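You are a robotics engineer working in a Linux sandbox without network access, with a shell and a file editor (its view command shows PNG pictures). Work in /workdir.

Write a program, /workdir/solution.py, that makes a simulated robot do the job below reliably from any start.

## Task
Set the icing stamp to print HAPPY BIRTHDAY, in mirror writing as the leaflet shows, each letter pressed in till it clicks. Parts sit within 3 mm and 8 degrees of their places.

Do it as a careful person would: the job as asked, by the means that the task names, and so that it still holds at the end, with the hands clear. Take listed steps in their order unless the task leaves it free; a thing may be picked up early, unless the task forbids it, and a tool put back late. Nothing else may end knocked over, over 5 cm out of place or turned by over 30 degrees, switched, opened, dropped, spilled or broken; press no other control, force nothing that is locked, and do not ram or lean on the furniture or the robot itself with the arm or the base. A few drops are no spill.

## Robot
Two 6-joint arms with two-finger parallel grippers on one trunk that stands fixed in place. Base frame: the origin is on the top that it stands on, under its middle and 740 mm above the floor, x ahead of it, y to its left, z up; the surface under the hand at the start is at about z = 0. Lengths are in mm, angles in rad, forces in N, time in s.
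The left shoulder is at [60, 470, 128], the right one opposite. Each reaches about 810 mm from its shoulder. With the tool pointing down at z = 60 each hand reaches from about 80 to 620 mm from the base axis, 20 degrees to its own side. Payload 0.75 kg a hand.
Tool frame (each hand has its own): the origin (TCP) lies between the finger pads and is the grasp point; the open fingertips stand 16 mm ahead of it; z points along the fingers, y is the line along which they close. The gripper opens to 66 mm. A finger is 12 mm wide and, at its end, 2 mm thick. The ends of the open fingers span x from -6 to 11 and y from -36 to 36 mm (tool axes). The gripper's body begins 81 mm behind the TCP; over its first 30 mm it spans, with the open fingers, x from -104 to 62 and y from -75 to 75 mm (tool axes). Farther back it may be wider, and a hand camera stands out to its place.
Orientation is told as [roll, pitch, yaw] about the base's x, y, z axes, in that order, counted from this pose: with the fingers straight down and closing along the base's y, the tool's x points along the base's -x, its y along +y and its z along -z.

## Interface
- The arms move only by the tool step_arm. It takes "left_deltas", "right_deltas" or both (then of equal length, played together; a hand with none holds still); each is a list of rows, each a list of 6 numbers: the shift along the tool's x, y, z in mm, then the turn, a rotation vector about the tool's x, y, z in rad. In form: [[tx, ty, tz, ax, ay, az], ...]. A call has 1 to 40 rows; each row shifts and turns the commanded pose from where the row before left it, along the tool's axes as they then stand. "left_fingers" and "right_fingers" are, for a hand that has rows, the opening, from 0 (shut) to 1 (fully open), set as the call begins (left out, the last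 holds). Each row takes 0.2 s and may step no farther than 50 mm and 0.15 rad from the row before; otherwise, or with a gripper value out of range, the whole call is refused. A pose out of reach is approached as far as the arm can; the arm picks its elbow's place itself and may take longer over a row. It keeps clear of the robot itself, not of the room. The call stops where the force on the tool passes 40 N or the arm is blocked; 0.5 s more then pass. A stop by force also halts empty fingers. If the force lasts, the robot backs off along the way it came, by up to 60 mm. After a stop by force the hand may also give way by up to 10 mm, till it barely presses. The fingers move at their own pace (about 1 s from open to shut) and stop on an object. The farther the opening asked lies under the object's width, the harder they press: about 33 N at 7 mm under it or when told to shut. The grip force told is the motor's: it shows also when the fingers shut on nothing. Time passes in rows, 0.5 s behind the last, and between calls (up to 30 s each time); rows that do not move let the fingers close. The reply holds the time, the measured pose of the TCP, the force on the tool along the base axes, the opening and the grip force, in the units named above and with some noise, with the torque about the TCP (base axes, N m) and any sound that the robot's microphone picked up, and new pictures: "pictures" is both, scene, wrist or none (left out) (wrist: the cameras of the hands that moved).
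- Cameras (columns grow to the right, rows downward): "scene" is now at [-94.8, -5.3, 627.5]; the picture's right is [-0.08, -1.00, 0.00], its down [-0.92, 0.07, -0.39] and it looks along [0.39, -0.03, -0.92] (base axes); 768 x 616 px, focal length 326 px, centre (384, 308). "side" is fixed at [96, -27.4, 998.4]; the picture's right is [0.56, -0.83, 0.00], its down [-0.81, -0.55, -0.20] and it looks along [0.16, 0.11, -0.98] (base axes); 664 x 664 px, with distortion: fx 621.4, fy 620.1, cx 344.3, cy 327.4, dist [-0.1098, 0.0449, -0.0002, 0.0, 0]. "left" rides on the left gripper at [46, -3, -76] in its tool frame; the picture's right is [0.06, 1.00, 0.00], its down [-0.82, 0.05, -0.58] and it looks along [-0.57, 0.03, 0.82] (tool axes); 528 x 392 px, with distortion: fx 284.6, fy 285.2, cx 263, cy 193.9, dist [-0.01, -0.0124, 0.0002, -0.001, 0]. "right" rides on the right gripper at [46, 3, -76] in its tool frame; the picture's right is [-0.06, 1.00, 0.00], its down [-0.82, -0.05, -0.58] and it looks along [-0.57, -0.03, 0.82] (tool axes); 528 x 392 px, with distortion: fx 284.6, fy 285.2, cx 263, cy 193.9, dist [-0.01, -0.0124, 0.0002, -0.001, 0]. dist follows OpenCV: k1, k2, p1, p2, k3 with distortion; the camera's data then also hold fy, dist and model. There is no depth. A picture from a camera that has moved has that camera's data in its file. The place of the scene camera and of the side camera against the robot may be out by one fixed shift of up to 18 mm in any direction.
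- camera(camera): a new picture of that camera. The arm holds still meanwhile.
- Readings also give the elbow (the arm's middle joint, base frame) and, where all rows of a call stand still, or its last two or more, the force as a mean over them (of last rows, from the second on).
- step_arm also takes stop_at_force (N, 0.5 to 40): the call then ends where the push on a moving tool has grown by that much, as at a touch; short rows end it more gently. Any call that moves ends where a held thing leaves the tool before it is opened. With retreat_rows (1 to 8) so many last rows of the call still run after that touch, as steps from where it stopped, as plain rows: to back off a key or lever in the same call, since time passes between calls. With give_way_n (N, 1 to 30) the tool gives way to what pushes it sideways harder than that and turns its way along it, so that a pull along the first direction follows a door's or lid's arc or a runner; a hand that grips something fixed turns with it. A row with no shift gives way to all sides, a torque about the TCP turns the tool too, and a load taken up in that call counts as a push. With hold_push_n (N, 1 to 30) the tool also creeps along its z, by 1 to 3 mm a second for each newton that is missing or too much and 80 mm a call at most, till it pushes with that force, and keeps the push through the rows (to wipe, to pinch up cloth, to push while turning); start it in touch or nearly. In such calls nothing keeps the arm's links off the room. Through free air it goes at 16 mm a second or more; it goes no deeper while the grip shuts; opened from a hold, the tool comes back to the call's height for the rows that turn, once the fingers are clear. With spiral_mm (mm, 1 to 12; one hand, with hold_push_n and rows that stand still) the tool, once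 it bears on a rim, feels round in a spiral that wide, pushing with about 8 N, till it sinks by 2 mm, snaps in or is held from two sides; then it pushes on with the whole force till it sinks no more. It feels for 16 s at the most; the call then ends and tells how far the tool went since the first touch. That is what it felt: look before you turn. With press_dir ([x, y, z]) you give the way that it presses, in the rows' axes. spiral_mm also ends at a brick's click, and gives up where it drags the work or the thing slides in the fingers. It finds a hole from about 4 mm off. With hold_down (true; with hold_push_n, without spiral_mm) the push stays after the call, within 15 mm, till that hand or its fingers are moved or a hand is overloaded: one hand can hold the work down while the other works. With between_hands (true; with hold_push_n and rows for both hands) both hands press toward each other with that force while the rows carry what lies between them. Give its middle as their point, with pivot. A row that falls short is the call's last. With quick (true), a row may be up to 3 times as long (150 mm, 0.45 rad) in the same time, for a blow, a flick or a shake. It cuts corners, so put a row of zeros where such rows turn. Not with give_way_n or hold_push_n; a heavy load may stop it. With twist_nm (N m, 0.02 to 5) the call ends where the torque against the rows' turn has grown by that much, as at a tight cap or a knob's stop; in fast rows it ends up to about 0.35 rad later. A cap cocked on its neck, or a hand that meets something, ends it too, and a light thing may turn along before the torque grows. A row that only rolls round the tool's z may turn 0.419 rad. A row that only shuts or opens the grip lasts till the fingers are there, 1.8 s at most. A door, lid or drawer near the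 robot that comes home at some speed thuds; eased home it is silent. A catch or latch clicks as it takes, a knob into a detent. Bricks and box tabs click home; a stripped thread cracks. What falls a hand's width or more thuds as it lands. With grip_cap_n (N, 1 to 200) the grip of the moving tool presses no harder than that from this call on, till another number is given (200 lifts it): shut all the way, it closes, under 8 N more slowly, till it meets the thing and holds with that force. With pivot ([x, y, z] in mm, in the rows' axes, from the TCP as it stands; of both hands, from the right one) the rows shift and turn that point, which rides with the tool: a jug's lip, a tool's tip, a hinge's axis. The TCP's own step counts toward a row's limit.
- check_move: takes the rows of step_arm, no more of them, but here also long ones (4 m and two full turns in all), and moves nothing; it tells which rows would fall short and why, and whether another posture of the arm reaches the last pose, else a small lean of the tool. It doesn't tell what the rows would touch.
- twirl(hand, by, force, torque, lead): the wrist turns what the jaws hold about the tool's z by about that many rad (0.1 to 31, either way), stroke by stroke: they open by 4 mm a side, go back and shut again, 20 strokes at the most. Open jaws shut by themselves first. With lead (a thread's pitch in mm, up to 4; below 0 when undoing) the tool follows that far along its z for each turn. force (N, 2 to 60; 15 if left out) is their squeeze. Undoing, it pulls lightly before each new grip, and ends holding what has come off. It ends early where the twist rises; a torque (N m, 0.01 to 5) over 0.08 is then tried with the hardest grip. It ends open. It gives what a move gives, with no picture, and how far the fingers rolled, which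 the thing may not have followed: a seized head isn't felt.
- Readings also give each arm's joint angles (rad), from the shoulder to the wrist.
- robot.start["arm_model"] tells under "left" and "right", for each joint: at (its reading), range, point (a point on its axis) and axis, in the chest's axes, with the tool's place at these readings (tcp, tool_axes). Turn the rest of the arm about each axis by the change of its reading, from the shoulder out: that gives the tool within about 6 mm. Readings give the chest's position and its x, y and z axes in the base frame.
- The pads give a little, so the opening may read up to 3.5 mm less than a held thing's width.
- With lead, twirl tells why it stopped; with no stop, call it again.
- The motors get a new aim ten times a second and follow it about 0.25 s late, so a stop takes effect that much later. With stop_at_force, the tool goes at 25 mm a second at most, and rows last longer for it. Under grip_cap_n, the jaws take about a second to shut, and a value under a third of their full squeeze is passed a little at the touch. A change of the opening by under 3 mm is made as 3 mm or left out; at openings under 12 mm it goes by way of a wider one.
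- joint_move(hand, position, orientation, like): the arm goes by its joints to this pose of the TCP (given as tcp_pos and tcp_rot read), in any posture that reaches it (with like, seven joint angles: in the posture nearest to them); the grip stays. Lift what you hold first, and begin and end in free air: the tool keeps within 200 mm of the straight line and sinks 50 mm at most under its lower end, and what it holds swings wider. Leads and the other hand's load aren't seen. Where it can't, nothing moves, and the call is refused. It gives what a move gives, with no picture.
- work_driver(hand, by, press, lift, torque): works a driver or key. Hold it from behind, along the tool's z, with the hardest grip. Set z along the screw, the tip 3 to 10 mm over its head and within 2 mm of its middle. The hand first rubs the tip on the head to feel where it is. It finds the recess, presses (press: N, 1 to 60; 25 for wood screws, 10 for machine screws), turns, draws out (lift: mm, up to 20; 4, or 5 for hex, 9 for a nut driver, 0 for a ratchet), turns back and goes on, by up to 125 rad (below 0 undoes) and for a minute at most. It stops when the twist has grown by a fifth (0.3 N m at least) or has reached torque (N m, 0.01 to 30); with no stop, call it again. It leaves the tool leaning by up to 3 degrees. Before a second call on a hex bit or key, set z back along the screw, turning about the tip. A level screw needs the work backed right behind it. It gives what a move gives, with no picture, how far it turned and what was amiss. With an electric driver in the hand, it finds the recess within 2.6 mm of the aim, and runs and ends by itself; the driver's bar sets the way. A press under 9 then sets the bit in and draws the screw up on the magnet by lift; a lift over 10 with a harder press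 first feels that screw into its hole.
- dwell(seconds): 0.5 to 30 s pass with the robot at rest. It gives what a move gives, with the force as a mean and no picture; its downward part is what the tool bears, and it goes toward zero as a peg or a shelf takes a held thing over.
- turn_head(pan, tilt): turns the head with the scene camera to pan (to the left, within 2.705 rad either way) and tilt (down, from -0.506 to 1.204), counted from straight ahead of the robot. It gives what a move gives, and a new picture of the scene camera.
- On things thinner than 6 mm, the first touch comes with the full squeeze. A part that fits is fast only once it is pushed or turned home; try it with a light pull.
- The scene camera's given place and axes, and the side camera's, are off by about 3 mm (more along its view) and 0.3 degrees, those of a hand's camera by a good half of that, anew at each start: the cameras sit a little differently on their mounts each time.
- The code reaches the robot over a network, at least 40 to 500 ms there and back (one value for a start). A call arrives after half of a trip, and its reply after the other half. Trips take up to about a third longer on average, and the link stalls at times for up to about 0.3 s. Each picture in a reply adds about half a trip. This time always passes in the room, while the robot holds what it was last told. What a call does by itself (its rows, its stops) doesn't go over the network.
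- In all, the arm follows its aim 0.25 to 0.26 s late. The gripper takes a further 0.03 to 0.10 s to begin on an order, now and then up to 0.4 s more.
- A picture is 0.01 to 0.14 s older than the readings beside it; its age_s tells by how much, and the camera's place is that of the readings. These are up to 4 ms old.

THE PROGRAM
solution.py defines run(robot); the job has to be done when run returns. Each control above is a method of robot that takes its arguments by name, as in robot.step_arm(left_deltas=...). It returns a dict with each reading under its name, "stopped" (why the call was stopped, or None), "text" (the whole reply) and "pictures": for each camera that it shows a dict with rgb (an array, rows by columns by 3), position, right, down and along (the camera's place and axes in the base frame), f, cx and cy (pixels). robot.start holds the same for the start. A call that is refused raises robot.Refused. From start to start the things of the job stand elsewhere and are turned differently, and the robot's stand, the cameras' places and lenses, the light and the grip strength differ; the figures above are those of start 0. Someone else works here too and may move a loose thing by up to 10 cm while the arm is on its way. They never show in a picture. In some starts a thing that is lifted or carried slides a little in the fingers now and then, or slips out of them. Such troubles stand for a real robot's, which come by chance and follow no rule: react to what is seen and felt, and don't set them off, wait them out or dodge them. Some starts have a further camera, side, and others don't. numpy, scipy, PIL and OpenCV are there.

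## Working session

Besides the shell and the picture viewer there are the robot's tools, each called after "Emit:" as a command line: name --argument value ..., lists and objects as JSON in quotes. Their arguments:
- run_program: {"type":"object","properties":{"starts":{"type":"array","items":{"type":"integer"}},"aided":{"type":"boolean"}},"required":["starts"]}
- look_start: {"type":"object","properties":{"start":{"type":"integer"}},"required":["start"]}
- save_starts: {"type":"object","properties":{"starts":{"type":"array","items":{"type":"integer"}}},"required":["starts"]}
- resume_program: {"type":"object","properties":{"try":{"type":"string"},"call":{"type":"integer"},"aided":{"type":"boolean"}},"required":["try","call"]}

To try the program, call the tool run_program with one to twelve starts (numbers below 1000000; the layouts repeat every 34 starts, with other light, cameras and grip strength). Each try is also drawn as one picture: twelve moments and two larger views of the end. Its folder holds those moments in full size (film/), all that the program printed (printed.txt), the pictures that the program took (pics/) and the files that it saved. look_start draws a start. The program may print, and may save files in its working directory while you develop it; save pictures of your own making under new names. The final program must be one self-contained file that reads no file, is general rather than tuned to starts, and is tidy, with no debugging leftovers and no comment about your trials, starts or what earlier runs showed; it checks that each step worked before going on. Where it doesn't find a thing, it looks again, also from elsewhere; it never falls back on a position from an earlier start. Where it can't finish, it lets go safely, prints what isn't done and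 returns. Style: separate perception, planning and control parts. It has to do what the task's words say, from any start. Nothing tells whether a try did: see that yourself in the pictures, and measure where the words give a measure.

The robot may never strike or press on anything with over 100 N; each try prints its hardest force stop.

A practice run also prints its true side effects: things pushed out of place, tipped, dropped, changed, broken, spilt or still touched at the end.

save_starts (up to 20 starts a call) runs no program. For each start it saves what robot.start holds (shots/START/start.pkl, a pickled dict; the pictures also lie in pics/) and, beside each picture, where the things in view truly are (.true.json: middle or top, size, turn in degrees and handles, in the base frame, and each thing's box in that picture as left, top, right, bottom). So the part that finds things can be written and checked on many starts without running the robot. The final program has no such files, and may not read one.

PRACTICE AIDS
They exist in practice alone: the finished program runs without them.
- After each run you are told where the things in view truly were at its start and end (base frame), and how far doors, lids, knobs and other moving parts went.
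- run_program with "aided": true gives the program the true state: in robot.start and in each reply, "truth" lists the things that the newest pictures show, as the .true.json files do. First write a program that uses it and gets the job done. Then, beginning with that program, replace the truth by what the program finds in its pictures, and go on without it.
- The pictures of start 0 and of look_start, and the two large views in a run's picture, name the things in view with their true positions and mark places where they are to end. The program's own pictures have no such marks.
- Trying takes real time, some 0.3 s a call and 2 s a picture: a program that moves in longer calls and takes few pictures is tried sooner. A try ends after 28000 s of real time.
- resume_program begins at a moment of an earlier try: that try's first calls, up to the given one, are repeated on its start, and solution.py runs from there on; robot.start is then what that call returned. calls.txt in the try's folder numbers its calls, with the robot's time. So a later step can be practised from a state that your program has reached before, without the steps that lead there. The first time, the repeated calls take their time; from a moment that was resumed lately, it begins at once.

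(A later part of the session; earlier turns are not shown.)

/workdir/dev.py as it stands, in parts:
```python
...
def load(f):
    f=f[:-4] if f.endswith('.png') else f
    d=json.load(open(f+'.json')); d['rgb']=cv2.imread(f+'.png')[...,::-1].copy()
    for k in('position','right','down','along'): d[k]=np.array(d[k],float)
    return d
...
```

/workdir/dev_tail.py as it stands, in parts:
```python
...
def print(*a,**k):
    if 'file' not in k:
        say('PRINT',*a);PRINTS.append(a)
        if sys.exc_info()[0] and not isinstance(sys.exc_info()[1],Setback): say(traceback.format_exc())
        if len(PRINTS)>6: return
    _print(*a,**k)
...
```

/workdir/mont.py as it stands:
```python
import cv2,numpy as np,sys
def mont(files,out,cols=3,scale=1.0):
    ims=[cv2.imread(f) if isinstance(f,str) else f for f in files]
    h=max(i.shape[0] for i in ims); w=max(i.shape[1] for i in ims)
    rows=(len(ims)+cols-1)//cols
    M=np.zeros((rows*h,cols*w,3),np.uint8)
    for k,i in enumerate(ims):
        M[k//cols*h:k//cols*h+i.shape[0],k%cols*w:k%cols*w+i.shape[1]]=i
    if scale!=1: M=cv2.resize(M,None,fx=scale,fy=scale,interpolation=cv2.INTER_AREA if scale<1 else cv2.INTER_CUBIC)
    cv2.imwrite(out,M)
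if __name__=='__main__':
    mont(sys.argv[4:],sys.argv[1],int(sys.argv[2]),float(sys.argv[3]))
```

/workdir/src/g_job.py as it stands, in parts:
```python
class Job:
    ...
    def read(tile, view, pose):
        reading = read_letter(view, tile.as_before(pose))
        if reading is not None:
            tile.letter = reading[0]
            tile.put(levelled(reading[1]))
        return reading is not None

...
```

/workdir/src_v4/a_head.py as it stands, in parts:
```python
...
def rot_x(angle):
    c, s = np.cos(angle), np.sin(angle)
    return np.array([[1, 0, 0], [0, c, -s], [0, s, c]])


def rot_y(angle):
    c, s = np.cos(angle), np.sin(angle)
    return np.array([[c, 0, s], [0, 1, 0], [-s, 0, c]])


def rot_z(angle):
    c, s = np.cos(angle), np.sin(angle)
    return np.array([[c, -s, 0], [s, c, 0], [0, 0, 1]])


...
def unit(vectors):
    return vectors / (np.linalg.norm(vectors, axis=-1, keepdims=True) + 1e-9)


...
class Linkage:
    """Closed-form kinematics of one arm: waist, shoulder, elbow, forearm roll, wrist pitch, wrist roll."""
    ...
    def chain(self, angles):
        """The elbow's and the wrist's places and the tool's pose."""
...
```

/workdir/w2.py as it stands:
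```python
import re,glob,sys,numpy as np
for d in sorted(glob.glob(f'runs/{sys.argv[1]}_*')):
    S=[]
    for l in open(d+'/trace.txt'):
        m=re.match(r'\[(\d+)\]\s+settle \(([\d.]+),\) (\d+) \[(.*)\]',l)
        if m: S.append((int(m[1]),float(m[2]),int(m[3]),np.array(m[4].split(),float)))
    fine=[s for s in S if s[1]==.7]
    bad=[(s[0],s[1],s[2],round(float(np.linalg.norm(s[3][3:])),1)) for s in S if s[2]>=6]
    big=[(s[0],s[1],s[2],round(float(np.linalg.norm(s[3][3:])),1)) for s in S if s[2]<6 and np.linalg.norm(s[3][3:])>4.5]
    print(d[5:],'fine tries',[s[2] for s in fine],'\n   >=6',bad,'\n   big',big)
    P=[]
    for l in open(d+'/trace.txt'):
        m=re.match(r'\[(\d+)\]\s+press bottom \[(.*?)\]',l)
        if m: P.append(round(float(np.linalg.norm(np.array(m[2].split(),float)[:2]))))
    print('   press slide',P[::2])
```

Emit:
run_program --starts '[105,127,128,129,130,131]' --aided true

```text
start 105: the program ran to its end; ended at 1594 s after 1028 calls; force stops 0; side effects: none; picture: runs/025_start105/film.png
truly, at the start (base frame, mm): icing stamp middle [138.0, 209.0, 17.0], turned 28.0 degrees; h-letter tile middle [268.0, 330.0, 8.0], turned 113.0 degrees; a-letter tile middle [285.0, 271.0, 8.0], turned -174.0 degrees; p-letter tile middle [445.0, -27.0, 8.0], turned -8.0 degrees; p-letter tile middle [347.0, 39.0, 8.0], turned 54.0 degrees; y-letter tile middle [133.0, 64.0, 8.0], turned -82.0 degrees; b-letter tile middle [342.0, 163.0, 8.0], turned 20.0 degrees; i-letter tile middle [324.0, 110.0, 8.0], turned 8.0 degrees; r-letter tile middle [238.0, 39.0, 8.0], turned -65.0 degrees; t-letter tile middle [390.0, 210.0, 8.0], turned 100.0 degrees; h-letter tile middle [273.0, -60.0, 8.0], turned -151.0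 degrees; d-letter tile middle [247.0, 501.0, 8.0], turned -120.0 degrees; a-letter tile middle [336.0, 307.0, 8.0], turned -153.0 degrees; y-letter tile middle [101.0, -20.0, 8.0], turned -21.0 degrees; leaflet middle [539.0, -410.0, 133.0], turned -90.0 degrees; roller handle middle [285.0, -410.0, 103.0], turned -90.0 degrees
truly, at the end (base frame, mm): icing stamp middle [137.0, 212.0, 17.0], turned 28.0 degrees; h-letter tile middle [166.0, 255.0, 37.0], turned 28.0 degrees; a-letter tile middle [146.0, 244.0, 37.0], turned 29.0 degrees; p-letter tile middle [105.0, 222.0, 37.0], turned 29.0 degrees; p-letter tile middle [125.0, 233.0, 37.0], turned 29.0 degrees; y-letter tile middle [85.0, 211.0, 37.0], turned 29.0 degrees; b-letter tile middle [219.0, 229.0, 37.0], turned 29.0 degrees; i-letter tile middle [199.0, 218.0, 37.0], turned 30.0 degrees; r-letter tile middle [179.0, 207.0, 37.0], turned 28.0 degrees; t-letter tile middle [158.0, 196.0, 37.0], turned 29.0 degrees; h-letter tile middle [138.0, 185.0, 37.0], turned 29.0 degrees; d-letter tile middle [118.0, 174.0, 37.0], turned 30.0 degrees; a-letter tile middle [98.0, 163.0, 37.0], turned 28.0 degrees; y-letter tile middle [78.0, 152.0, 37.0], turned 29.0 degrees; roller handle middle [285.0, -410.0, 103.0], turned -90.0 degrees; e-letter tile middle [238.0, 404.0, 11.0], turned 85.0 degrees
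Setback: no tile is to be made out at [ 6. 82.].
Setback: a tile is not where it was.
Done: every letter of HAPPY BIRTHDAY has clicked into its socket.
seated 13 prints 3

start 127: the program ran to its end; ended at 1580 s after 1030 calls; force stops 0; side effects: none; picture: runs/025_start127/film.png
truly, at the start (base frame, mm): icing stamp middle [323.0, 165.0, 17.0], turned -90.0 degrees; h-letter tile middle [400.0, -26.0, 8.0], turned -52.0 degrees; a-letter tile middle [204.0, 389.0, 8.0], turned -85.0 degrees; p-letter tile middle [121.0, 44.0, 8.0], turned 176.0 degrees; p-letter tile middle [414.0, 275.0, 8.0], turned 44.0 degrees; y-letter tile middle [269.0, -78.0, 8.0], turned -180.0 degrees; b-letter tile middle [135.0, 108.0, 8.0], turned 42.0 degrees; i-letter tile middle [108.0, -23.0, 8.0], turned 54.0 degrees; r-letter tile middle [230.0, 292.0, 8.0], turned -166.0 degrees; t-letter tile middle [448.0, 92.0, 8.0], turned 67.0 degrees; h-letter tile middle [140.0, -120.0, 8.0], turned 71.0 degrees; d-letter tile middle [247.0, 400.0, 8.0], turned -60.0 degrees; a-letter tile middle [206.0, 195.0, 8.0], turned -45.0 degrees; y-letter tile middle [308.0, 21.0, 8.0], turned -77.0 degrees; roller handle middle [335.0, -460.0, 103.0], turned -90.0 degrees; leaflet middle [589.0, -460.0, 133.0], turned -90.0 degrees
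truly, at the end (base frame, mm): icing stamp middle [317.0, 168.0, 17.0], turned -91.0 degrees; h-letter tile middle [340.0, 122.0, 37.0], turned -91.0 degrees; a-letter tile middle [293.0, 226.0, 37.0], turned -91.0 degrees; p-letter tile middle [341.0, 191.0, 37.0], turned -90.0 degrees; p-letter tile middle [341.0, 168.0, 37.0], turned -91.0 degrees; y-letter tile middle [293.0, 249.0, 37.0], turned -91.0 degrees; b-letter tile middle [292.0, 88.0, 37.0], turned -90.0 degrees; i-letter tile middle [292.0, 111.0, 37.0], turned -91.0 degrees; r-letter tile middle [292.0, 134.0, 37.0], turned -90.0 degrees; t-letter tile middle [293.0, 157.0, 37.0], turned -90.0 degrees; h-letter tile middle [293.0, 180.0, 37.0], turned -90.0 degrees; d-letter tile middle [293.0, 203.0, 37.0], turned -90.0 degrees; a-letter tile middle [340.0, 145.0, 37.0], turned -90.0 degrees; y-letter tile middle [341.0, 214.0, 37.0], turned -90.0 degrees; roller handle middle [335.0, -460.0, 103.0], turned -90.0 degrees; e-letter tile middle [288.0, 354.0, 11.0], turned 85.0 degrees
Setback: a tile is not where it was.
Done: every letter of HAPPY BIRTHDAY has clicked into its socket.
seated 13 prints 2

start 128: the program ran to its end; ended at 1695 s after 931 calls; force stops 0; side effects: none; picture: runs/025_start128/film.png
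truly, at the start (base frame, mm): icing stamp middle [391.0, 120.0, 17.0], turned -107.0 degrees; h-letter tile middle [106.0, 314.0, 8.0], turned 5.0 degrees; a-letter tile middle [268.0, 430.0, 8.0], turned -10.0 degrees; p-letter tile middle [496.0, 250.0, 8.0], turned -161.0 degrees; p-letter tile middle [483.0, 385.0, 8.0], turned 114.0 degrees; y-letter tile middle [215.0, -27.0, 8.0], turned -19.0 degrees; b-letter tile middle [459.0, -41.0, 8.0], turned -157.0 degrees; i-letter tile middle [271.0, 155.0, 8.0], turned 170.0 degrees; r-letter tile middle [492.0, 461.0, 8.0], turned -137.0 degrees; t-letter tile middle [213.0, 163.0, 8.0], turned 9.0 degrees; h-letter tile middle [441.0, -104.0, 8.0], turned 127.0 degrees; d-letter tile middle [345.0, 299.0, 8.0], turned 93.0 degrees; a-letter tile middle [249.0, 91.0, 8.0], turned 13.0 degrees; y-letter tile middle [310.0, -72.0, 8.0], turned 134.0 degrees; l-letter tile middle [404.0, -54.0, 11.0], turned -97.0 degrees; v-letter tile middle [277.0, 0.0, 11.0], turned 93.0 degrees
truly, at the end (base frame, mm): icing stamp middle [390.0, 123.0, 17.0], turned -103.0 degrees; h-letter tile middle [369.0, 140.0, 37.0], turned -104.0 degrees; a-letter tile middle [380.0, 185.0, 37.0], turned -104.0 degrees; p-letter tile middle [413.0, 118.0, 37.0], turned -104.0 degrees; p-letter tile middle [419.0, 140.0, 37.0], turned -104.0 degrees; y-letter tile middle [385.0, 207.0, 37.0], turned -104.0 degrees; b-letter tile middle [348.0, 50.0, 37.0], turned -104.0 degrees; i-letter tile middle [354.0, 73.0, 37.0], turned -104.0 degrees; r-letter tile middle [359.0, 95.0, 37.0], turned -104.0 degrees; t-letter tile middle [364.0, 117.0, 37.0], turned -104.0 degrees; h-letter tile middle [403.0, 73.0, 37.0], turned -104.0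 degrees; d-letter tile middle [375.0, 162.0, 37.0], turned -104.0 degrees; a-letter tile middle [408.0, 95.0, 37.0], turned -104.0 degrees; y-letter tile middle [424.0, 163.0, 37.0], turned -105.0 degrees; roller handle middle [385.0, -460.0, 103.0], turned -90.0 degrees; e-letter tile middle [338.0, 354.0, 11.0], turned 85.0 degrees
Setback: a tile is not where it was.
Setback: a tile is not where it was.
Done: every letter of HAPPY BIRTHDAY has clicked into its socket.
seated 13 prints 3

start 129: the program ran to its end; ended at 1912 s after 1087 calls; force stops 0; side effects: none; picture: runs/025_start129/film.png
truly, at the start (base frame, mm): icing stamp middle [313.0, 168.0, 17.0], turned 29.0 degrees; h-letter tile middle [459.0, 341.0, 8.0], turned 169.0 degrees; a-letter tile middle [384.0, 349.0, 8.0], turned -85.0 degrees; p-letter tile middle [476.0, 4.0, 8.0], turned 142.0 degrees; p-letter tile middle [304.0, 302.0, 8.0], turned 29.0 degrees; y-letter tile middle [418.0, -147.0, 8.0], turned -53.0 degrees; b-letter tile middle [458.0, -57.0, 8.0], turned 15.0 degrees; i-letter tile middle [197.0, -119.0, 8.0], turned -113.0 degrees; r-letter tile middle [326.0, 3.0, 8.0], turned 45.0 degrees; t-letter tile middle [396.0, 398.0, 8.0], turned -105.0 degrees; h-letter tile middle [476.0, 76.0, 8.0], turned -150.0 degrees; d-letter tile middle [478.0, 477.0, 8.0], turned 51.0 degrees; a-letter tile middle [207.0, 311.0, 8.0], turned -97.0 degrees; y-letter tile middle [507.0, 151.0, 8.0], turned -18.0 degrees; v-letter tile middle [277.0, 0.0, 11.0], turned 93.0 degrees; l-letter tile middle [404.0, -54.0, 11.0], turned -97.0 degrees
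truly, at the end (base frame, mm): icing stamp middle [308.0, 171.0, 17.0], turned 28.0 degrees; h-letter tile middle [309.0, 145.0, 37.0], turned 28.0 degrees; a-letter tile middle [269.0, 123.0, 37.0], turned 29.0 degrees; p-letter tile middle [276.0, 182.0, 37.0], turned 28.0 degrees; p-letter tile middle [296.0, 193.0, 37.0], turned 28.0 degrees; y-letter tile middle [248.0, 112.0, 37.0], turned 29.0 degrees; b-letter tile middle [390.0, 189.0, 37.0], turned 29.0 degrees; i-letter tile middle [370.0, 178.0, 37.0], turned 28.0 degrees; r-letter tile middle [350.0, 167.0, 37.0], turned 28.0 degrees; t-letter tile middle [329.0, 156.0, 37.0], turned 29.0 degrees; h-letter tile middle [337.0, 214.0, 37.0], turned 29.0 degrees; d-letter tile middle [289.0, 134.0, 37.0], turned 28.0 degrees; a-letter tile middle [317.0, 203.0, 37.0], turned 28.0 degrees; y-letter tile middle [256.0, 171.0, 37.0], turned 27.0 degrees; roller handle middle [385.0, -460.0, 103.0], turned -90.0 degrees; e-letter tile middle [338.0, 354.0, 11.0], turned 85.0 degrees
Setback: a tile is not where it was.
Done: every letter of HAPPY BIRTHDAY has clicked into its socket.
seated 13 prints 2

start 130: the program ran to its end; ended at 1340 s after 936 calls; force stops 0; side effects: none; picture: runs/025_start130/film.png
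truly, at the start (base frame, mm): icing stamp middle [343.0, 163.0, 17.0], turned -87.0 degrees; h-letter tile middle [351.0, 361.0, 8.0], turned -26.0 degrees; a-letter tile middle [152.0, 301.0, 8.0], turned 35.0 degrees; p-letter tile middle [412.0, 342.0, 8.0], turned 140.0 degrees; p-letter tile middle [155.0, -32.0, 8.0], turned 50.0 degrees; y-letter tile middle [418.0, -149.0, 8.0], turned 83.0 degrees; b-letter tile middle [240.0, 262.0, 8.0], turned 0.0 degrees; i-letter tile middle [420.0, 19.0, 8.0], turned 7.0 degrees; r-letter tile middle [286.0, 312.0, 8.0], turned 129.0 degrees; t-letter tile middle [423.0, 267.0, 8.0], turned 18.0 degrees; h-letter tile middle [257.0, 51.0, 8.0], turned 15.0 degrees; d-letter tile middle [174.0, 194.0, 8.0], turned 145.0 degrees; a-letter tile middle [163.0, 127.0, 8.0], turned -132.0 degrees; y-letter tile middle [407.0, -83.0, 8.0], turned -13.0 degrees; roller handle middle [335.0, -460.0, 103.0], turned -90.0 degrees; leaflet middle [589.0, -460.0, 133.0], turned -90.0 degrees
truly, at the end (base frame, mm): icing stamp middle [342.0, 164.0, 17.0], turned -87.0 degrees; h-letter tile middle [318.0, 175.0, 37.0], turned -88.0 degrees; a-letter tile middle [316.0, 221.0, 37.0], turned -87.0 degrees; p-letter tile middle [366.0, 166.0, 37.0], turned -87.0 degrees; p-letter tile middle [365.0, 189.0, 37.0], turned -87.0 degrees; y-letter tile middle [314.0, 244.0, 37.0], turned -86.0 degrees; b-letter tile middle [322.0, 83.0, 37.0], turned -88.0 degrees; i-letter tile middle [321.0, 106.0, 37.0], turned -87.0 degrees; r-letter tile middle [320.0, 129.0, 37.0], turned -87.0 degrees; t-letter tile middle [319.0, 152.0, 37.0], turned -87.0 degrees; h-letter tile middle [368.0, 120.0, 37.0], turned -88.0 degrees; d-letter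 tile middle [317.0, 198.0, 37.0], turned -88.0 degrees; a-letter tile middle [367.0, 143.0, 37.0], turned -87.0 degrees; y-letter tile middle [364.0, 212.0, 37.0], turned -88.0 degrees; roller handle middle [335.0, -460.0, 103.0], turned -90.0 degrees; e-letter tile middle [288.0, 354.0, 11.0], turned 85.0 degrees
Done: every letter of HAPPY BIRTHDAY has clicked into its socket.
seated 13 prints 1

start 131: the program ran to its end; ended at 1602 s after 981 calls; force stops 0; side effects: none; picture: runs/025_start131/film.png
truly, at the start (base frame, mm): icing stamp middle [231.0, 137.0, 17.0], turned 8.0 degrees; h-letter tile middle [441.0, 238.0, 8.0], turned 30.0 degrees; a-letter tile middle [359.0, 454.0, 8.0], turned -83.0 degrees; p-letter tile middle [396.0, 32.0, 8.0], turned -164.0 degrees; p-letter tile middle [386.0, 140.0, 8.0], turned 86.0 degrees; y-letter tile middle [433.0, -148.0, 8.0], turned -56.0 degrees; b-letter tile middle [197.0, -41.0, 8.0], turned 168.0 degrees; i-letter tile middle [329.0, 249.0, 8.0], turned 135.0 degrees; r-letter tile middle [422.0, 370.0, 8.0], turned -154.0 degrees; t-letter tile middle [349.0, 388.0, 8.0], turned -99.0 degrees; h-letter tile middle [380.0, 277.0, 8.0], turned 103.0 degrees; d-letter tile middle [192.0, 288.0, 8.0], turned -90.0 degrees; a-letter tile middle [376.0, 222.0, 8.0], turned -138.0 degrees; y-letter tile middle [70.0, 136.0, 8.0], turned -155.0 degrees; roller handle middle [335.0, -460.0, 103.0], turned -90.0 degrees; leaflet middle [589.0, -460.0, 133.0], turned -90.0 degrees
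truly, at the end (base frame, mm): icing stamp middle [231.0, 136.0, 17.0], turned 8.0 degrees; h-letter tile middle [223.0, 111.0, 37.0], turned 8.0 degrees; a-letter tile middle [178.0, 104.0, 37.0], turned 9.0 degrees; p-letter tile middle [228.0, 160.0, 37.0], turned 8.0 degrees; p-letter tile middle [205.0, 157.0, 37.0], turned 9.0 degrees; y-letter tile middle [155.0, 101.0, 37.0], turned 8.0 degrees; b-letter tile middle [314.0, 124.0, 37.0], turned 9.0 degrees; i-letter tile middle [292.0, 120.0, 37.0], turned 9.0 degrees; r-letter tile middle [269.0, 117.0, 37.0], turned 9.0 degrees; t-letter tile middle [246.0, 114.0, 37.0], turned 8.0 degrees; h-letter tile middle [273.0, 166.0, 37.0], turned 8.0 degrees; d-letter tile middle [200.0, 108.0, 37.0], turned 9.0 degrees; a-letter tile middle [251.0, 163.0, 37.0], turned 8.0 degrees; y-letter tile middle [182.0, 153.0, 37.0], turned 7.0 degrees; roller handle middle [335.0, -460.0, 103.0], turned -90.0 degrees; e-letter tile middle [288.0, 354.0, 11.0], turned 85.0 degrees
Setback: no tile is to be made out at [360. 136.].
Done: every letter of HAPPY BIRTHDAY has clicked into its socket.
seated 13 prints 2
```

```bash
cd /workdir; export OMP_NUM_THREADS=1; python w2.py 025; cat > w3.py <<'EOF'
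exec(open('lib.py').read())
np.set_printoptions(precision=1)
M=pickle.load(open(f'runs/{sys.argv[1]}/moves.pkl','rb'))
a,b=int(sys.argv[2]),int(sys.argv[3])
for m in M:
    if a<=m['call']<=b:
        f=lambda v:' '.join(f'{x*1e3:6.1f}' for x in v)
        print(m['call'],m['side'][0],f"{m['by'][0][:7]:7s}",len(m['cmds']),'dc',f(m['cmds'][-1]-m['cmd0']),'| dq',f(m['q']-m['q0']),'| lag',f(m['cmds'][-1]-m['q']))
EOF

```

```text
025_start105 fine tries [3, 1, 1, 5, 2, 2, 4, 1, 5, 4, 7, 1, 1] 
   >=6 [(701, 1.5, 6, 2.0), (965, 0.7, 7, 0.6)] 
   big [(709, 2.0, 1, 5.5)]
   press slide [0, 0, 0, 0, 1, 0, 1, 1, 0, 0, 1, 1, 0, 1]
025_start127 fine tries [1, 1, 1, 1, 2, 3, 2, 3, 5, 1, 7, 2, 5] 
   >=6 [(161, 1.5, 6, 6.0), (963, 0.7, 7, 0.8)] 
   big []
   press slide [0, 0, 0, 0, 0, 1, 0, 1, 0, 1, 1, 1, 2, 1]
025_start128 fine tries [4, 7, 1, 8, 3, 2, 6, 3, 1, 1, 2, 1, 2] 
   >=6 [(237, 1.5, 6, 0.9), (509, 0.7, 7, 0.4), (592, 0.7, 8, 1.9), (611, 1.5, 6, 2.6), (681, 0.7, 6, 0.5)] 
   big [(211, 1.5, 2, 7.0), (217, 2.0, 1, 8.1), (562, 2.0, 1, 5.0), (726, 2.0, 1, 10.9)]
   press slide [0, 1, 0, 1, 1, 1, 1, 1, 1, 0, 1, 1, 1]
025_start129 fine tries [1, 2, 1, 8, 1, 2, 3, 8, 8, 1, 3, 4, 1] 
   >=6 [(522, 0.7, 8, 0.8), (771, 0.7, 8, 1.3), (806, 0.7, 8, 1.0)] 
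   big [(221, 1.5, 2, 5.7), (469, 1.5, 2, 6.6), (629, 1.5, 2, 5.2), (637, 2.0, 1, 6.2)]
   press slide [1, 1, 0, 0, 1, 1, 1, 0, 1, 1, 0, 0, 0]
025_start130 fine tries [1, 3, 5, 2, 1, 2, 1, 1, 2, 7, 1, 1, 4] 
   >=6 [(276, 1.5, 6, 1.7), (788, 0.7, 7, 0.6)] 
   big []
   press slide [0, 0, 0, 0, 0, 0, 0, 0, 0, 0, 1, 0, 0, 0]
025_start131 fine tries [2, 3, 3, 3, 4, 2, 8, 1, 4, 1, 3, 1, 1, 1] 
   >=6 [(230, 1.5, 6, 1.3), (370, 1.5, 6, 2.5), (614, 0.7, 8, 2.1)] 
   big [(372, 1.5, 2, 4.6)]
   press slide [1, 0, 3, 0, 0, 1, 1, 0, 0, 0, 1, 0, 1, 1]
```

```bash
cd /workdir; export OMP_NUM_THREADS=1; python w3.py 025_start128 203 222; echo; python w3.py 025_start128 578 598; echo; python w3.py 025_start127 152 165
```

```text
204 l travel  22 dc  191.0  -50.1  127.3 -582.0 -196.3 -1752.3 | dq  182.5  -69.5  145.5 -570.8 -206.7 -1756.5 | lag    1.6  -25.4   27.8   -6.8  -16.9   -0.3
205 l look    1 dc    0.0    0.0    0.0    0.0    0.0    0.0 | dq   -0.7    1.8   -0.2    1.5    2.0   -1.6 | lag    2.3  -27.2   27.9   -8.3  -18.9    1.3
206 l advance 3 dc    6.2    8.7   32.5  -14.5  -19.7   15.6 | dq    4.5   -1.2   29.3  -11.7  -18.8   12.1 | lag    4.0  -17.3   31.2  -11.1  -19.8    4.9
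207 l advance 2 dc   -0.0    1.9  -22.7    0.0    0.0    0.0 | dq    1.1    0.2   -6.2   -2.4    3.6    0.5 | lag    3.0  -15.6   14.6   -8.7  -23.4    4.4
208 l advance 2 dc    0.0    3.6   -6.2    0.0    0.0   -0.0 | dq    0.5    0.7   -3.5    2.4   -7.3   -0.3 | lag    2.4  -12.7   11.9  -11.2  -16.2    4.7
209 l advance 2 dc  -10.4   -1.2   21.8   -0.0    0.0    0.0 | dq   -0.2   -0.1    7.0   -5.3   -0.8    0.1 | lag   -7.7  -13.8   26.6   -5.8  -15.3    4.6
210 l advance 5 dc   -1.2   34.4  -29.6    0.0  -31.6   -0.0 | dq   -0.8   26.0  -13.9   -1.0  -30.5    1.2 | lag   -8.1   -5.4   10.9   -4.9  -16.5    3.4
211 l advance 3 dc   -1.8   12.6    0.0    0.0    0.0   -0.0 | dq   -3.2   13.0   -6.3    3.9   -0.6   -1.9 | lag   -6.8   -5.8   17.2   -8.8  -15.8    5.3
212 l set_fin 5 dc    0.0    0.0    0.0    0.0    0.0    0.0 | dq    0.0    0.8   -0.9   -1.3   -1.5    1.9 | lag   -6.8   -6.6   18.1   -7.5  -14.3    3.4
213 l travel  2 dc   10.2  -61.8   15.0   -0.2   52.6   -6.4 | dq    0.5  -30.1    3.8   -1.6   53.5    0.4 | lag    2.9  -38.3   29.2   -6.1  -15.2   -3.3
215 l travel  18 dc -242.9 -557.9  954.1 -224.1 -332.4  477.0 | dq -233.5 -597.9  968.2 -211.1 -336.9  461.3 | lag   -6.5    1.7   15.2  -19.2  -10.8   12.4
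216 l advance 5 dc   -8.5   58.2   -3.7  -25.2  -28.5   27.2 | dq   -7.9   56.8    3.7  -21.5  -34.9   21.8 | lag   -7.1    3.1    7.7  -22.9   -4.3   17.8
217 l advance 4 dc   -5.6   43.9    3.6  -25.6  -38.0   28.2 | dq   -1.2   26.8   -0.6  -31.1  -32.7   33.1 | lag  -11.5   20.2   11.9  -17.3   -9.6   12.9
218 l set_fin 5 dc    0.0    0.0    0.0    0.0    0.0    0.0 | dq   -6.9   18.1   -0.5   15.6   -0.8   -3.7 | lag   -4.6    2.1   12.5  -32.9   -8.8   16.6
219 l travel  3 dc   10.5  -67.5    0.1   41.7   75.1  -46.4 | dq    2.5  -47.8    6.6   29.0   68.2  -33.4 | lag    3.4  -17.6    6.0  -20.2   -1.8    3.7

580 l travel  41 dc -570.9  199.5 -432.5   -4.9  232.4 3952.5 | dq -562.0  183.0 -435.8    3.5  233.2 3941.3 | lag   -5.3    1.8   -1.0   -2.6   -5.6    8.7
581 l look    1 dc    0.0    0.0    0.0    0.0    0.0    0.0 | dq   -0.6   -0.5    0.8    1.0   -2.1   -0.8 | lag   -4.7    2.3   -1.7   -3.6   -3.5    9.5
582 l advance 5 dc   16.9   30.3   39.5  -38.1  -51.6   26.0 | dq    7.1   31.0   24.3  -33.7  -52.2   24.5 | lag    5.1    1.6   13.5   -8.0   -2.9   11.0
583 l advance 2 dc  -12.1  -29.5    5.2   -0.0    0.0    0.0 | dq   -2.8   -3.7    1.9   -1.4    4.8    2.4 | lag   -4.2  -24.1   16.8   -6.7   -7.6    8.7
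584 l look    1 dc    0.0    0.0    0.0    0.0    0.0    0.0 | dq   -0.3   -0.6    0.7   -0.0   -0.1   -0.2 | lag   -3.9  -23.5   16.1   -6.7   -7.5    8.9
585 l advance 2 dc   17.6   32.8    6.8  -15.5   -8.6    0.0 | dq    8.7    6.6    9.2  -13.4  -15.0   -0.2 | lag    4.9    2.7   13.7   -8.8   -1.1    9.1
586 l advance 2 dc  -11.0  -26.9    0.0    0.0    0.0    0.0 | dq   -0.5   -0.4    1.9   -2.0    2.0    0.4 | lag   -5.6  -23.8   11.8   -6.8   -3.1    8.7
587 l advance 2 dc   -0.0    0.0  -15.1   -0.0   -0.0    0.0 | dq   -0.3   -0.3   -9.4   -1.4    8.9    0.7 | lag   -5.3  -23.5    6.2   -5.4  -12.1    8.0
588 l advance 2 dc    0.0    0.0   16.1   -0.0    1.8    0.0 | dq   -0.4   -2.2    9.5   -0.9   -2.2   -1.1 | lag   -4.8  -21.3   12.8   -4.5   -8.1    9.2
589 l advance 2 dc   11.7   30.0  -18.6    0.0    0.0    0.0 | dq    3.7    6.5   -2.6   -2.0   -3.9    7.0 | lag    3.2    2.2   -3.2   -2.4   -4.2    2.2
590 l advance 2 dc   -9.5  -27.8    0.3    0.0    0.0    0.0 | dq   -0.4   -0.2   -6.6    3.7    5.2   -0.8 | lag   -5.8  -25.4    3.7   -6.1   -9.4    3.0
591 l advance 2 dc   -3.6   -3.1   16.4   -0.0   -3.4    0.0 | dq   -2.5   -3.4    2.0    0.1   -3.1   -0.6 | lag   -6.9  -25.1   18.1   -6.2   -9.7    3.6
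592 l advance 2 dc    0.0   29.3    0.0   -0.0   -0.0    0.0 | dq   -1.5    4.1    2.6   -1.4   -0.7   -1.2 | lag   -5.4    0.2   15.6   -4.9   -9.0    4.7
593 l advance 2 dc   11.3    0.0    6.2   -0.0   -9.1    0.0 | dq    2.2   -0.5   10.0   -0.4  -13.8    2.0 | lag    3.6    0.7   11.8   -4.4   -4.3    2.7
594 l advance 2 dc    0.0    4.2  -12.2   -0.0   -0.0    0.0 | dq    1.0    6.0   -6.9    0.9    8.0   -0.8 | lag    2.6   -1.1    6.5   -5.3  -12.3    3.5
595 l advance 2 dc  -10.1    4.2   23.8    0.0  -20.2    0.0 | dq   -1.0    0.9   11.7   -0.6  -21.7    0.5 | lag   -6.5    2.1   18.5   -4.7  -10.8    3.0
596 l press   6 dc    5.2   30.2   20.9   68.4    3.4    3.2 | dq  -20.9    2.4    1.3   50.0   -4.1   -1.5 | lag   19.6   29.9   38.2   13.7   -3.3    7.7
597 l press   3 dc   -5.2  -30.2  -20.9  -68.4   -3.4   -3.2 | dq   15.2   -1.5    1.8  -37.4   -0.6    3.5 | lag   -0.8    1.2   15.5  -17.3   -6.0    1.0
598 l set_fin 5 dc    0.0    0.0    0.0    0.0    0.0    0.0 | dq    0.8    1.2    0.9  -12.0    1.6   -0.3 | lag   -1.6   -0.0   14.6   -5.3   -7.6    1.3

154 l travel  23 dc -286.0  182.2  -14.1  732.7  112.7 -1954.0 | dq -284.4  189.8  -42.6  726.8  118.6 -1944.2 | lag   -3.8   -5.5   20.4   -0.7   -9.9  -12.9
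155 l look    1 dc    0.0    0.0    0.0    0.0    0.0    0.0 | dq    0.0    2.0   -3.0   -0.7    2.5    0.7 | lag   -3.9   -7.6   23.4    0.0  -12.4  -13.5
156 l advance 4 dc   12.4  -13.3   67.8    9.8  -50.0  -18.6 | dq    6.0   -1.8   77.4   11.5  -58.0  -24.3 | lag    2.5  -19.1   13.9   -1.7   -4.4   -7.9
157 l advance 2 dc  -14.2   -7.4    0.0    0.0    0.0    0.0 | dq   -4.4   -0.6    1.9   -0.2   -0.4   -0.5 | lag   -7.3  -25.9   12.0   -1.5   -4.0   -7.4
158 l advance 2 dc   -0.0   -2.3    0.0   -0.0   -0.0   -0.0 | dq   -0.4    0.4   -0.9    1.0    3.2    0.1 | lag   -6.9  -28.6   12.9   -2.5   -7.2   -7.5
159 l advance 2 dc    0.0    0.2  -12.8    0.0   -0.0   -0.0 | dq   -2.5    0.7   -4.4    4.7   -1.1    0.8 | lag   -4.4  -29.1    4.4   -7.2   -6.1   -8.2
160 l advance 2 dc    0.0   -2.1   14.8    0.0    0.0    0.0 | dq    0.1   -0.5   -0.8   -1.3    4.1   -0.3 | lag   -4.5  -30.8   20.0   -5.9  -10.2   -7.9
161 l advance 2 dc    9.4    0.5   -0.0    0.0    0.0    0.0 | dq    3.4   -1.7   12.0    0.4   -2.4   -0.3 | lag    1.5  -28.5    8.0   -6.3   -7.8   -7.6
162 l advance 4 dc   13.2   37.6   25.1    0.0  -40.0  -20.2 | dq   12.7   19.2    7.4   -0.9  -32.2   -9.1 | lag    2.0  -10.2   25.7   -5.4  -15.6  -18.7
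163 l set_fin 5 dc    0.0    0.0    0.0    0.0    0.0    0.0 | dq   -0.0    0.8   -0.7    0.9   -4.3   -8.4 | lag    2.0  -11.0   26.4   -6.2  -11.3  -10.3
164 l travel  3 dc  -24.9  -37.9  -49.1   -4.4   61.6   34.8 | dq  -18.1  -15.9  -28.4   -2.8   54.7   27.9 | lag   -4.8  -32.9    5.7   -7.9   -4.5   -3.4
```

```bash
cd /workdir; export OMP_NUM_THREADS=1; cat > w4.py <<'EOF'
exec(open('lib.py').read())
np.set_printoptions(precision=1)
LK=Linkage('left')
def axes(q):
    w=rot_z(q[0]);el,wr,T=LK.chain(q);fa=w@rot_y(q[1]+q[2]-np.pi/2)
    ax=[Z,w@Y,w@Y,fa@X,fa@rot_x(q[3])@Y,T[:3,2]]
    return ax,[LK.shoulder,LK.shoulder,el,wr,wr,wr],el,wr,T
def feats(q,j):
    ax,pt,el,wr,T=axes(q);t=lambda v:np.cross(v,-Z)@ax[j]
    F=[t(T[:3,2]),t(T[:3,0]),t(T[:3,1])]
    if j in(1,2): F+=[t(unit(wr-el))]
    if j==1: F+=[t(unit(el-LK.shoulder)),t(rot_z(q[0])@rot_y(q[1]+LK.CRANK)@X)]
    return np.array(F)
def data(d,side,j,kinds):
    M=pickle.load(open(f'runs/{d}/moves.pkl','rb'));out=[]
    for m in M:
        if m['side']!=side or m['by'][0] not in kinds or 'push_home' in m['by']: continue
        dq=(m['q']-m['q0'])[j];c=np.vstack([m['cmd0'],m['cmds']])[:,j];dc=np.diff(c);dc=dc[abs(dc)>1e-5]
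        if not len(dc): continue
        way=np.sign(dc[-1]);run=0
        for x in dc[::-1]:
            if np.sign(x)!=way: break
            run+=x
        if m['by'][0]=='advance' and dq*way<(.003 if j<3 else .008): continue
        if m['by'][0]=='travel' and abs(run)<.05: continue
        out.append((m['q'],way,(m['cmds'][-1]-m['q'])[j]*1e3,dc[-1]*1e3,m['call'],dq*1e3))
    return out
if __name__=='__main__':
  for j in range(6):
    for kinds in (['advance'],['travel']):
      for d in sorted(glob.glob('runs/025_*')):
        D=data(d[5:],'left',j,kinds);Fq=np.array([feats(x[0],j) for x in D]);w=np.array([x[1] for x in D]);y=np.array([x[2] for x in D])
        def res(p):
            g=Fq@p[3:];return g+p[0]+w*(p[1]+p[2]*abs(g))-y
        r=least_squares(res,np.r_[0,5,.1,-np.ones(Fq.shape[1])],loss='soft_l1',f_scale=2)
        e=res(r.x);print(j+1,kinds[0][:3],d[-3:],len(D),'c %.1f f0 %.1f f1 %.2f'%tuple(r.x[:3]),r.x[3:],'mad %.1f p90 %.1f'%(np.median(abs(e)),np.percentile(abs(e),90)))
EOF
python w4.py
```

```text
1 adv 105 112 c -1.6 f0 3.8 f1 0.10 [-1. -1. -1.] mad 2.1 p90 5.6
1 adv 127 120 c -1.4 f0 3.7 f1 0.10 [-1. -1. -1.] mad 1.5 p90 4.4
1 adv 128 100 c -1.4 f0 4.6 f1 0.10 [-1. -1. -1.] mad 1.9 p90 5.2
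1 adv 129 132 c 1.5 f0 5.8 f1 0.10 [-1. -1. -1.] mad 2.4 p90 8.0
1 adv 130 93 c 1.3 f0 5.9 f1 0.10 [-1. -1. -1.] mad 1.8 p90 4.4
1 adv 131 119 c -7.8 f0 5.5 f1 0.10 [-1. -1. -1.] mad 2.4 p90 6.7
1 tra 105 90 c -1.1 f0 3.5 f1 0.10 [-1. -1. -1.] mad 2.4 p90 6.2
1 tra 127 94 c -0.5 f0 2.7 f1 0.10 [-1. -1. -1.] mad 2.5 p90 5.2
1 tra 128 90 c -0.3 f0 4.3 f1 0.10 [-1. -1. -1.] mad 1.7 p90 4.7
1 tra 129 85 c 2.6 f0 5.4 f1 0.10 [-1. -1. -1.] mad 2.4 p90 6.9
1 tra 130 81 c 1.6 f0 4.7 f1 0.10 [-1. -1. -1.] mad 1.6 p90 5.3
1 tra 131 87 c -5.9 f0 5.4 f1 0.10 [-1. -1. -1.] mad 3.0 p90 7.6
2 adv 105 189 c 1.3 f0 7.5 f1 0.40 [  0.3   1.8  -1.1  -9.2 -17.3  10.5] mad 2.6 p90 7.2
2 adv 127 172 c -0.4 f0 8.8 f1 0.30 [ -6.4  -2.2   0.7  13.1 -27.2  -0.8] mad 3.4 p90 8.0
2 adv 128 159 c -1.2 f0 8.6 f1 0.30 [ -4.6   0.1  -0.5 -14.5 -12.6  13.1] mad 1.8 p90 4.6
2 adv 129 204 c 12.3 f0 3.2 f1 0.37 [ -9.9   1.8   1.1 -76.2  17.3  39.7] mad 3.5 p90 8.2
2 adv 130 167 c 21.4 f0 2.0 f1 0.29 [  2.1   1.1   0.2   4.3 -27.2 -23.4] mad 1.8 p90 5.4
2 adv 131 158 c -15.0 f0 8.8 f1 0.84 [ -6.4  -0.   -2.3   5.9 -19.8   0.3] mad 3.1 p90 9.6
2 tra 105 129 c 2.6 f0 5.8 f1 0.36 [ -2.1   1.2  -0.9 -14.6 -15.6  11. ] mad 2.8 p90 8.3
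2 tra 127 136 c 1.3 f0 6.9 f1 0.44 [ -4.3  -2.5   1.7   4.9 -24.5   1. ] mad 3.6 p90 8.6
2 tra 128 125 c 0.4 f0 6.5 f1 0.38 [ -4.4   0.4  -0.8 -10.4 -17.5   9.2] mad 1.7 p90 4.9
2 tra 129 126 c 3.1 f0 7.2 f1 0.34 [ -4.4  -0.3   2.2 -26.8 -11.5  18.8] mad 2.9 p90 9.5
2 tra 130 131 c 1.9 f0 4.2 f1 0.55 [  1.4   0.6  -0.    3.5 -20.1  -5.1] mad 2.6 p90 7.1
2 tra 131 130 c -6.8 f0 6.5 f1 0.44 [ -1.   -0.5   0.8   6.7 -25.2  -3. ] mad 3.2 p90 9.2
3 adv 105 172 c -18.6 f0 22.7 f1 -0.72 [ 2.5 -2.2  5.3 30.6] mad 4.3 p90 15.4
3 adv 127 174 c -0.4 f0 -1.0 f1 0.96 [-5.5  4.4 -3.8 -3. ] mad 3.7 p90 10.5
3 adv 128 167 c -21.5 f0 17.5 f1 -0.38 [ 3.  -0.3  2.2 36. ] mad 3.2 p90 9.2
3 adv 129 201 c -48.1 f0 7.1 f1 -0.05 [ 1.8  3.3  0.8 78. ] mad 5.3 p90 20.0
3 adv 130 176 c -3.5 f0 10.4 f1 -0.65 [-5.9 -1.1  1.3  0.1] mad 3.0 p90 8.2
3 adv 131 176 c 0.1 f0 6.9 f1 1.46 [-13.1  -3.1   1.6   0.7] mad 6.0 p90 15.6
3 tra 105 110 c 2.6 f0 9.6 f1 -0.86 [-5.9 -2.1  5.3  3.6] mad 3.5 p90 14.3
3 tra 127 110 c -5.5 f0 5.3 f1 1.34 [-2.9  1.7 -2.2 -0.4] mad 4.3 p90 10.7
3 tra 128 106 c -18.6 f0 4.5 f1 0.16 [ 3.3 -0.8  1.4 28. ] mad 3.9 p90 9.2
3 tra 129 126 c -65.0 f0 29.4 f1 -0.27 [-2.9  1.7  1.3 89.1] mad 7.1 p90 19.2
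3 tra 130 104 c -2.2 f0 9.9 f1 -1.59 [-2.8  1.6  1.9  0.7] mad 2.8 p90 10.7
3 tra 131 118 c 9.5 f0 1.1 f1 1.03 [-35.7  -3.9   2.6 -12.6] mad 5.3 p90 15.4
4 adv 105 68 c -2.6 f0 12.1 f1 -1.96 [-10.7  -5.6  -0.4] mad 4.9 p90 16.2
4 adv 127 57 c -8.5 f0 6.3 f1 -4.40 [-4.2  0.7  0.8] mad 4.6 p90 13.4
4 adv 128 70 c -6.9 f0 4.9 f1 -0.59 [ 4.7 -4.   3.2] mad 3.7 p90 15.5
4 adv 129 62 c -7.5 f0 -4.3 f1 4.02 [-2.8 -1.   4.1] mad 4.0 p90 13.4
4 adv 130 55 c -8.9 f0 -2.1 f1 0.73 [6.8 5.6 1.8] mad 3.5 p90 12.8
4 adv 131 53 c -11.4 f0 2.4 f1 -0.11 [15.6  4.1  7.8] mad 4.7 p90 15.0
4 tra 105 58 c -3.9 f0 6.4 f1 -1.41 [-6.8  6.1 -2.1] mad 4.5 p90 16.8
4 tra 127 59 c -9.7 f0 -0.0 f1 0.65 [ 3.2 -2.8 -2.1] mad 4.4 p90 12.5
4 tra 128 65 c -8.2 f0 1.1 f1 1.30 [ 4.4 -2.6  1.1] mad 4.1 p90 16.1
4 tra 129 64 c -6.3 f0 8.6 f1 -7.07 [-0.2 -1.3  0.8] mad 4.6 p90 13.7
4 tra 130 61 c -10.7 f0 -0.7 f1 1.54 [ 5.3 -0.6 -2.3] mad 3.8 p90 14.7
4 tra 131 56 c -7.5 f0 3.7 f1 -0.19 [18.3  2.2  0.5] mad 5.2 p90 15.2
5 adv 105 151 c -14.5 f0 -7.2 f1 2.76 [-0.1  1.7  1.4] mad 4.0 p90 10.5
5 adv 127 158 c -3.2 f0 2.7 f1 -8.46 [0.2 0.7 0.3] mad 3.2 p90 7.8
5 adv 128 139 c -12.6 f0 -6.4 f1 0.67 [-9.3  2.2  0. ] mad 3.0 p90 7.9
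5 adv 129 160 c -14.4 f0 1.9 f1 -2.18 [-3.  -1.6 -0.6] mad 6.5 p90 13.2
5 adv 130 143 c -1.7 f0 2.5 f1 -2.80 [-1.1 -0.3  0.2] mad 2.4 p90 6.7
5 adv 131 147 c 2.6 f0 9.3 f1 -4.79 [-0.1  0.4 -2.5] mad 3.7 p90 9.9
5 tra 105 165 c -10.2 f0 1.2 f1 0.43 [-4.6  1.  -0. ] mad 3.1 p90 9.4
5 tra 127 174 c -1.3 f0 3.4 f1 -4.10 [0.2 0.5 0.3] mad 3.1 p90 8.0
5 tra 128 159 c -5.8 f0 1.3 f1 -0.04 [-9.5  0.6 -0.9] mad 2.8 p90 7.6
5 tra 129 179 c -13.4 f0 0.8 f1 0.02 [-5.6 -1.  -2. ] mad 5.9 p90 13.6
5 tra 130 153 c -1.8 f0 1.0 f1 0.52 [-2.6  1.   1.4] mad 2.7 p90 7.2
5 tra 131 165 c 4.3 f0 2.6 f1 -0.18 [ 9.4  1.6 -2.7] mad 4.0 p90 9.9
6 adv 105 97 c -4.2 f0 1.7 f1 50507.40 [-1.  0. -0.] mad 3.0 p90 12.9
6 adv 127 85 c 4.0 f0 11.1 f1 -3.36 [190.  -22.2   3.1] mad 4.1 p90 12.2
6 adv 128 82 c 1.3 f0 7.3 f1 -1.85 [-1.   4.3  0.4] mad 3.1 p90 10.1
6 adv 129 103 c 6.9 f0 2.8 f1 10.14 [ 47.1 -11.7  -1.4] mad 4.1 p90 13.1
6 adv 130 75 c 1.3 f0 6.7 f1 -141.04 [-1.  -0.3  0. ] mad 3.4 p90 10.2
6 adv 131 78 c -3.8 f0 7.0 f1 -0.66 [-10.2 -23.3 -11.6] mad 4.3 p90 14.7
6 tra 105 117 c -3.0 f0 5.5 f1 0.57 [-25.8  -2.    6.3] mad 3.7 p90 18.8
6 tra 127 110 c 5.1 f0 6.4 f1 -1.59 [4.3 6.  0.8] mad 4.6 p90 12.4
6 tra 128 105 c 2.6 f0 5.1 f1 1.35 [-1180.5    -3.4     2.1] mad 3.2 p90 8.3
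6 tra 129 111 c 4.4 f0 6.5 f1 0.51 [-282.    -6.4   -6.6] mad 4.5 p90 16.1
6 tra 130 99 c 1.3 f0 3.9 f1 14.51 [0.9 0.7 0.2] mad 3.6 p90 9.6
6 tra 131 109 c -5.6 f0 3.6 f1 0.21 [-37.   -8.5 -10.1] mad 4.3 p90 11.6
```

```bash
cd /workdir; export OMP_NUM_THREADS=1; cat > w5.py <<'EOF'
exec(open('w4.py').read().split("if __name__")[0])
def jac(q):
    ax,pt,el,wr,T=axes(q);o=np.array([358,378,265.])
    return np.array([np.r_[a,np.cross(a,o-p)] for a,p in zip(ax,pt)]).T
def rows(d,side,kinds):
    out=[]
    for j in range(6):
        for q,w,y,last,call,dq in data(d,side,j,kinds):
            Ji=np.linalg.inv(jac(q));F=np.zeros(6);f=feats(q,j);F[:len(f)]=f
            out.append((j,Ji[j],F,w,y,call,last,dq))
    return [np.array(x) for x in zip(*out)]
K=LK.STIFFNESS/1e3
def model(p,j,Ji,F,w):
    g=F@p[6:12]/K[j]*1e3
    return Ji@(p[:6]*[1,1,1,1e3,1e3,1e3])+g+w*(p[12:18][j]+p[18:24][j]*abs(g)),g
if __name__=='__main__':
  for d in sorted(glob.glob('runs/025_*')):
    j,Ji,F,w,y,call,last,dq=rows(d[5:],'left',['advance','travel'])
    p0=np.r_[np.zeros(6),-.5,0,0,-2,-3,0,[5]*6,[.1]*6]
    r=least_squares(lambda p:np.r_[model(p,j,Ji,F,w)[0]-y,(p[18:]-.2)*5],p0,loss='soft_l1',f_scale=2);e=model(r.x,j,Ji,F,w)[0]-y
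    np.set_printoptions(precision=2)
    print(d[-3:],'W',r.x[:6],'g',r.x[6:12],'\n   f0',r.x[12:18],'f1',r.x[18:]);np.set_printoptions(precision=1)
    print('   mad',np.array([np.median(abs(e[j==k])) for k in range(6)]),'p90',np.array([np.percentile(abs(e[j==k]),90) for k in range(6)]))
    print('   drift q3',np.array([np.median(e[(j==2)&(call//100==c)]) for c in range(9)]))
EOF
python w5.py
```

```text
105 W [ 8.5   8.9   3.31 -1.88  0.69 -5.55] g [-0.11  0.01  0.   -2.77 -4.36  1.15] 
   f0 [3.57 4.76 4.72 2.1  1.7  4.77] f1 [ 0.2   0.42  0.17 -0.07 -0.47  0.32]
   mad [1.5 2.5 3.3 2.3 3.3 3.6] p90 [4.2 6.7 8.  8.9 7.5 9.5]
   drift q3 [-1.5  3.3  1.  -0.7 -3.  -4.8 -1.9  2.3  2.2]
127 W [ 8.58 17.18 -1.79  1.14 -1.29 -5.75] g [-0.14  0.01 -0.   -2.75 -4.97  0.7 ] 
   f0 [3.64 3.28 7.66 1.5  0.86 5.66] f1 [ 0.2   0.47 -0.06 -0.26  0.61  0.05]
   mad [1.9 3.6 4.6 2.2 2.9 3.1] p90 [ 4.6  7.6 10.3  5.9  6.3  8.5]
   drift q3 [-6.  -7.9 -5.4 -5.3 -3.1  3.6  3.3  2.9  6.3]
128 W [ 8.09 15.51  0.21 -0.77  0.58 -5.34] g [-0.08  0.02 -0.01 -1.99 -4.54 -0.23] 
   f0 [4.46 3.84 6.62 1.26 1.56 5.47] f1 [0.2  0.45 0.17 0.21 0.13 0.53]
   mad [1.4 1.8 2.6 2.9 2.4 2.7] p90 [3.5 4.  6.9 8.8 6.3 8.3]
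   drift q3 [ 3.3  0.6 -1.2  1.2 -0.4 -1.5 -1.   2.7 -0.6]
129 W [ 2.33 16.53  1.32 -1.4   2.48 -6.14] g [-0.1   0.01 -0.   -1.86 -3.62 -0.09] 
   f0 [ 5.44  4.   -2.29  1.96  1.37  6.48] f1 [ 0.2   0.59  1.03  0.32 -0.21 -0.01]
   mad [1.7 3.1 6.8 2.9 4.5 4. ] p90 [ 4.7  7.6 18.4  7.4 12.6 11.7]
   drift q3 [ 8.6  9.5 11.9  3.9  5.  -1.9 -8.3 -9.  -6.8]
130 W [ 5.4  16.25  4.1   0.11  0.45 -5.07] g [-0.12  0.01 -0.   -2.27 -4.25 -0.73] 
   f0 [5.54 1.48 6.79 0.76 1.59 4.36] f1 [ 0.2   0.54  0.25  0.03 -0.68  0.25]
   mad [1.5 2.3 2.6 3.3 2.5 3.4] p90 [4.  6.1 7.8 9.5 6.7 9.4]
   drift q3 [-1.9 -4.   0.4  0.5  0.9  3.5 -0.1 -1.3  0.8]
131 W [ 7.91 14.22  3.07 -3.74 -0.58 -1.7 ] g [-0.06 -0.   -0.01 -2.47 -5.03  0.58] 
   f0 [5.43 3.42 9.53 1.84 1.39 4.4 ] f1 [ 0.2   0.5  -0.16  0.36  0.1   0.17]
   mad [1.9 2.6 3.2 2.8 3.4 3.8] p90 [ 5.8  6.9  7.8 10.6  9.   9.6]
   drift q3 [-5.4 -3.  -0.9 -0.8  1.9  4.2  1.   1.7 -0.4]
```

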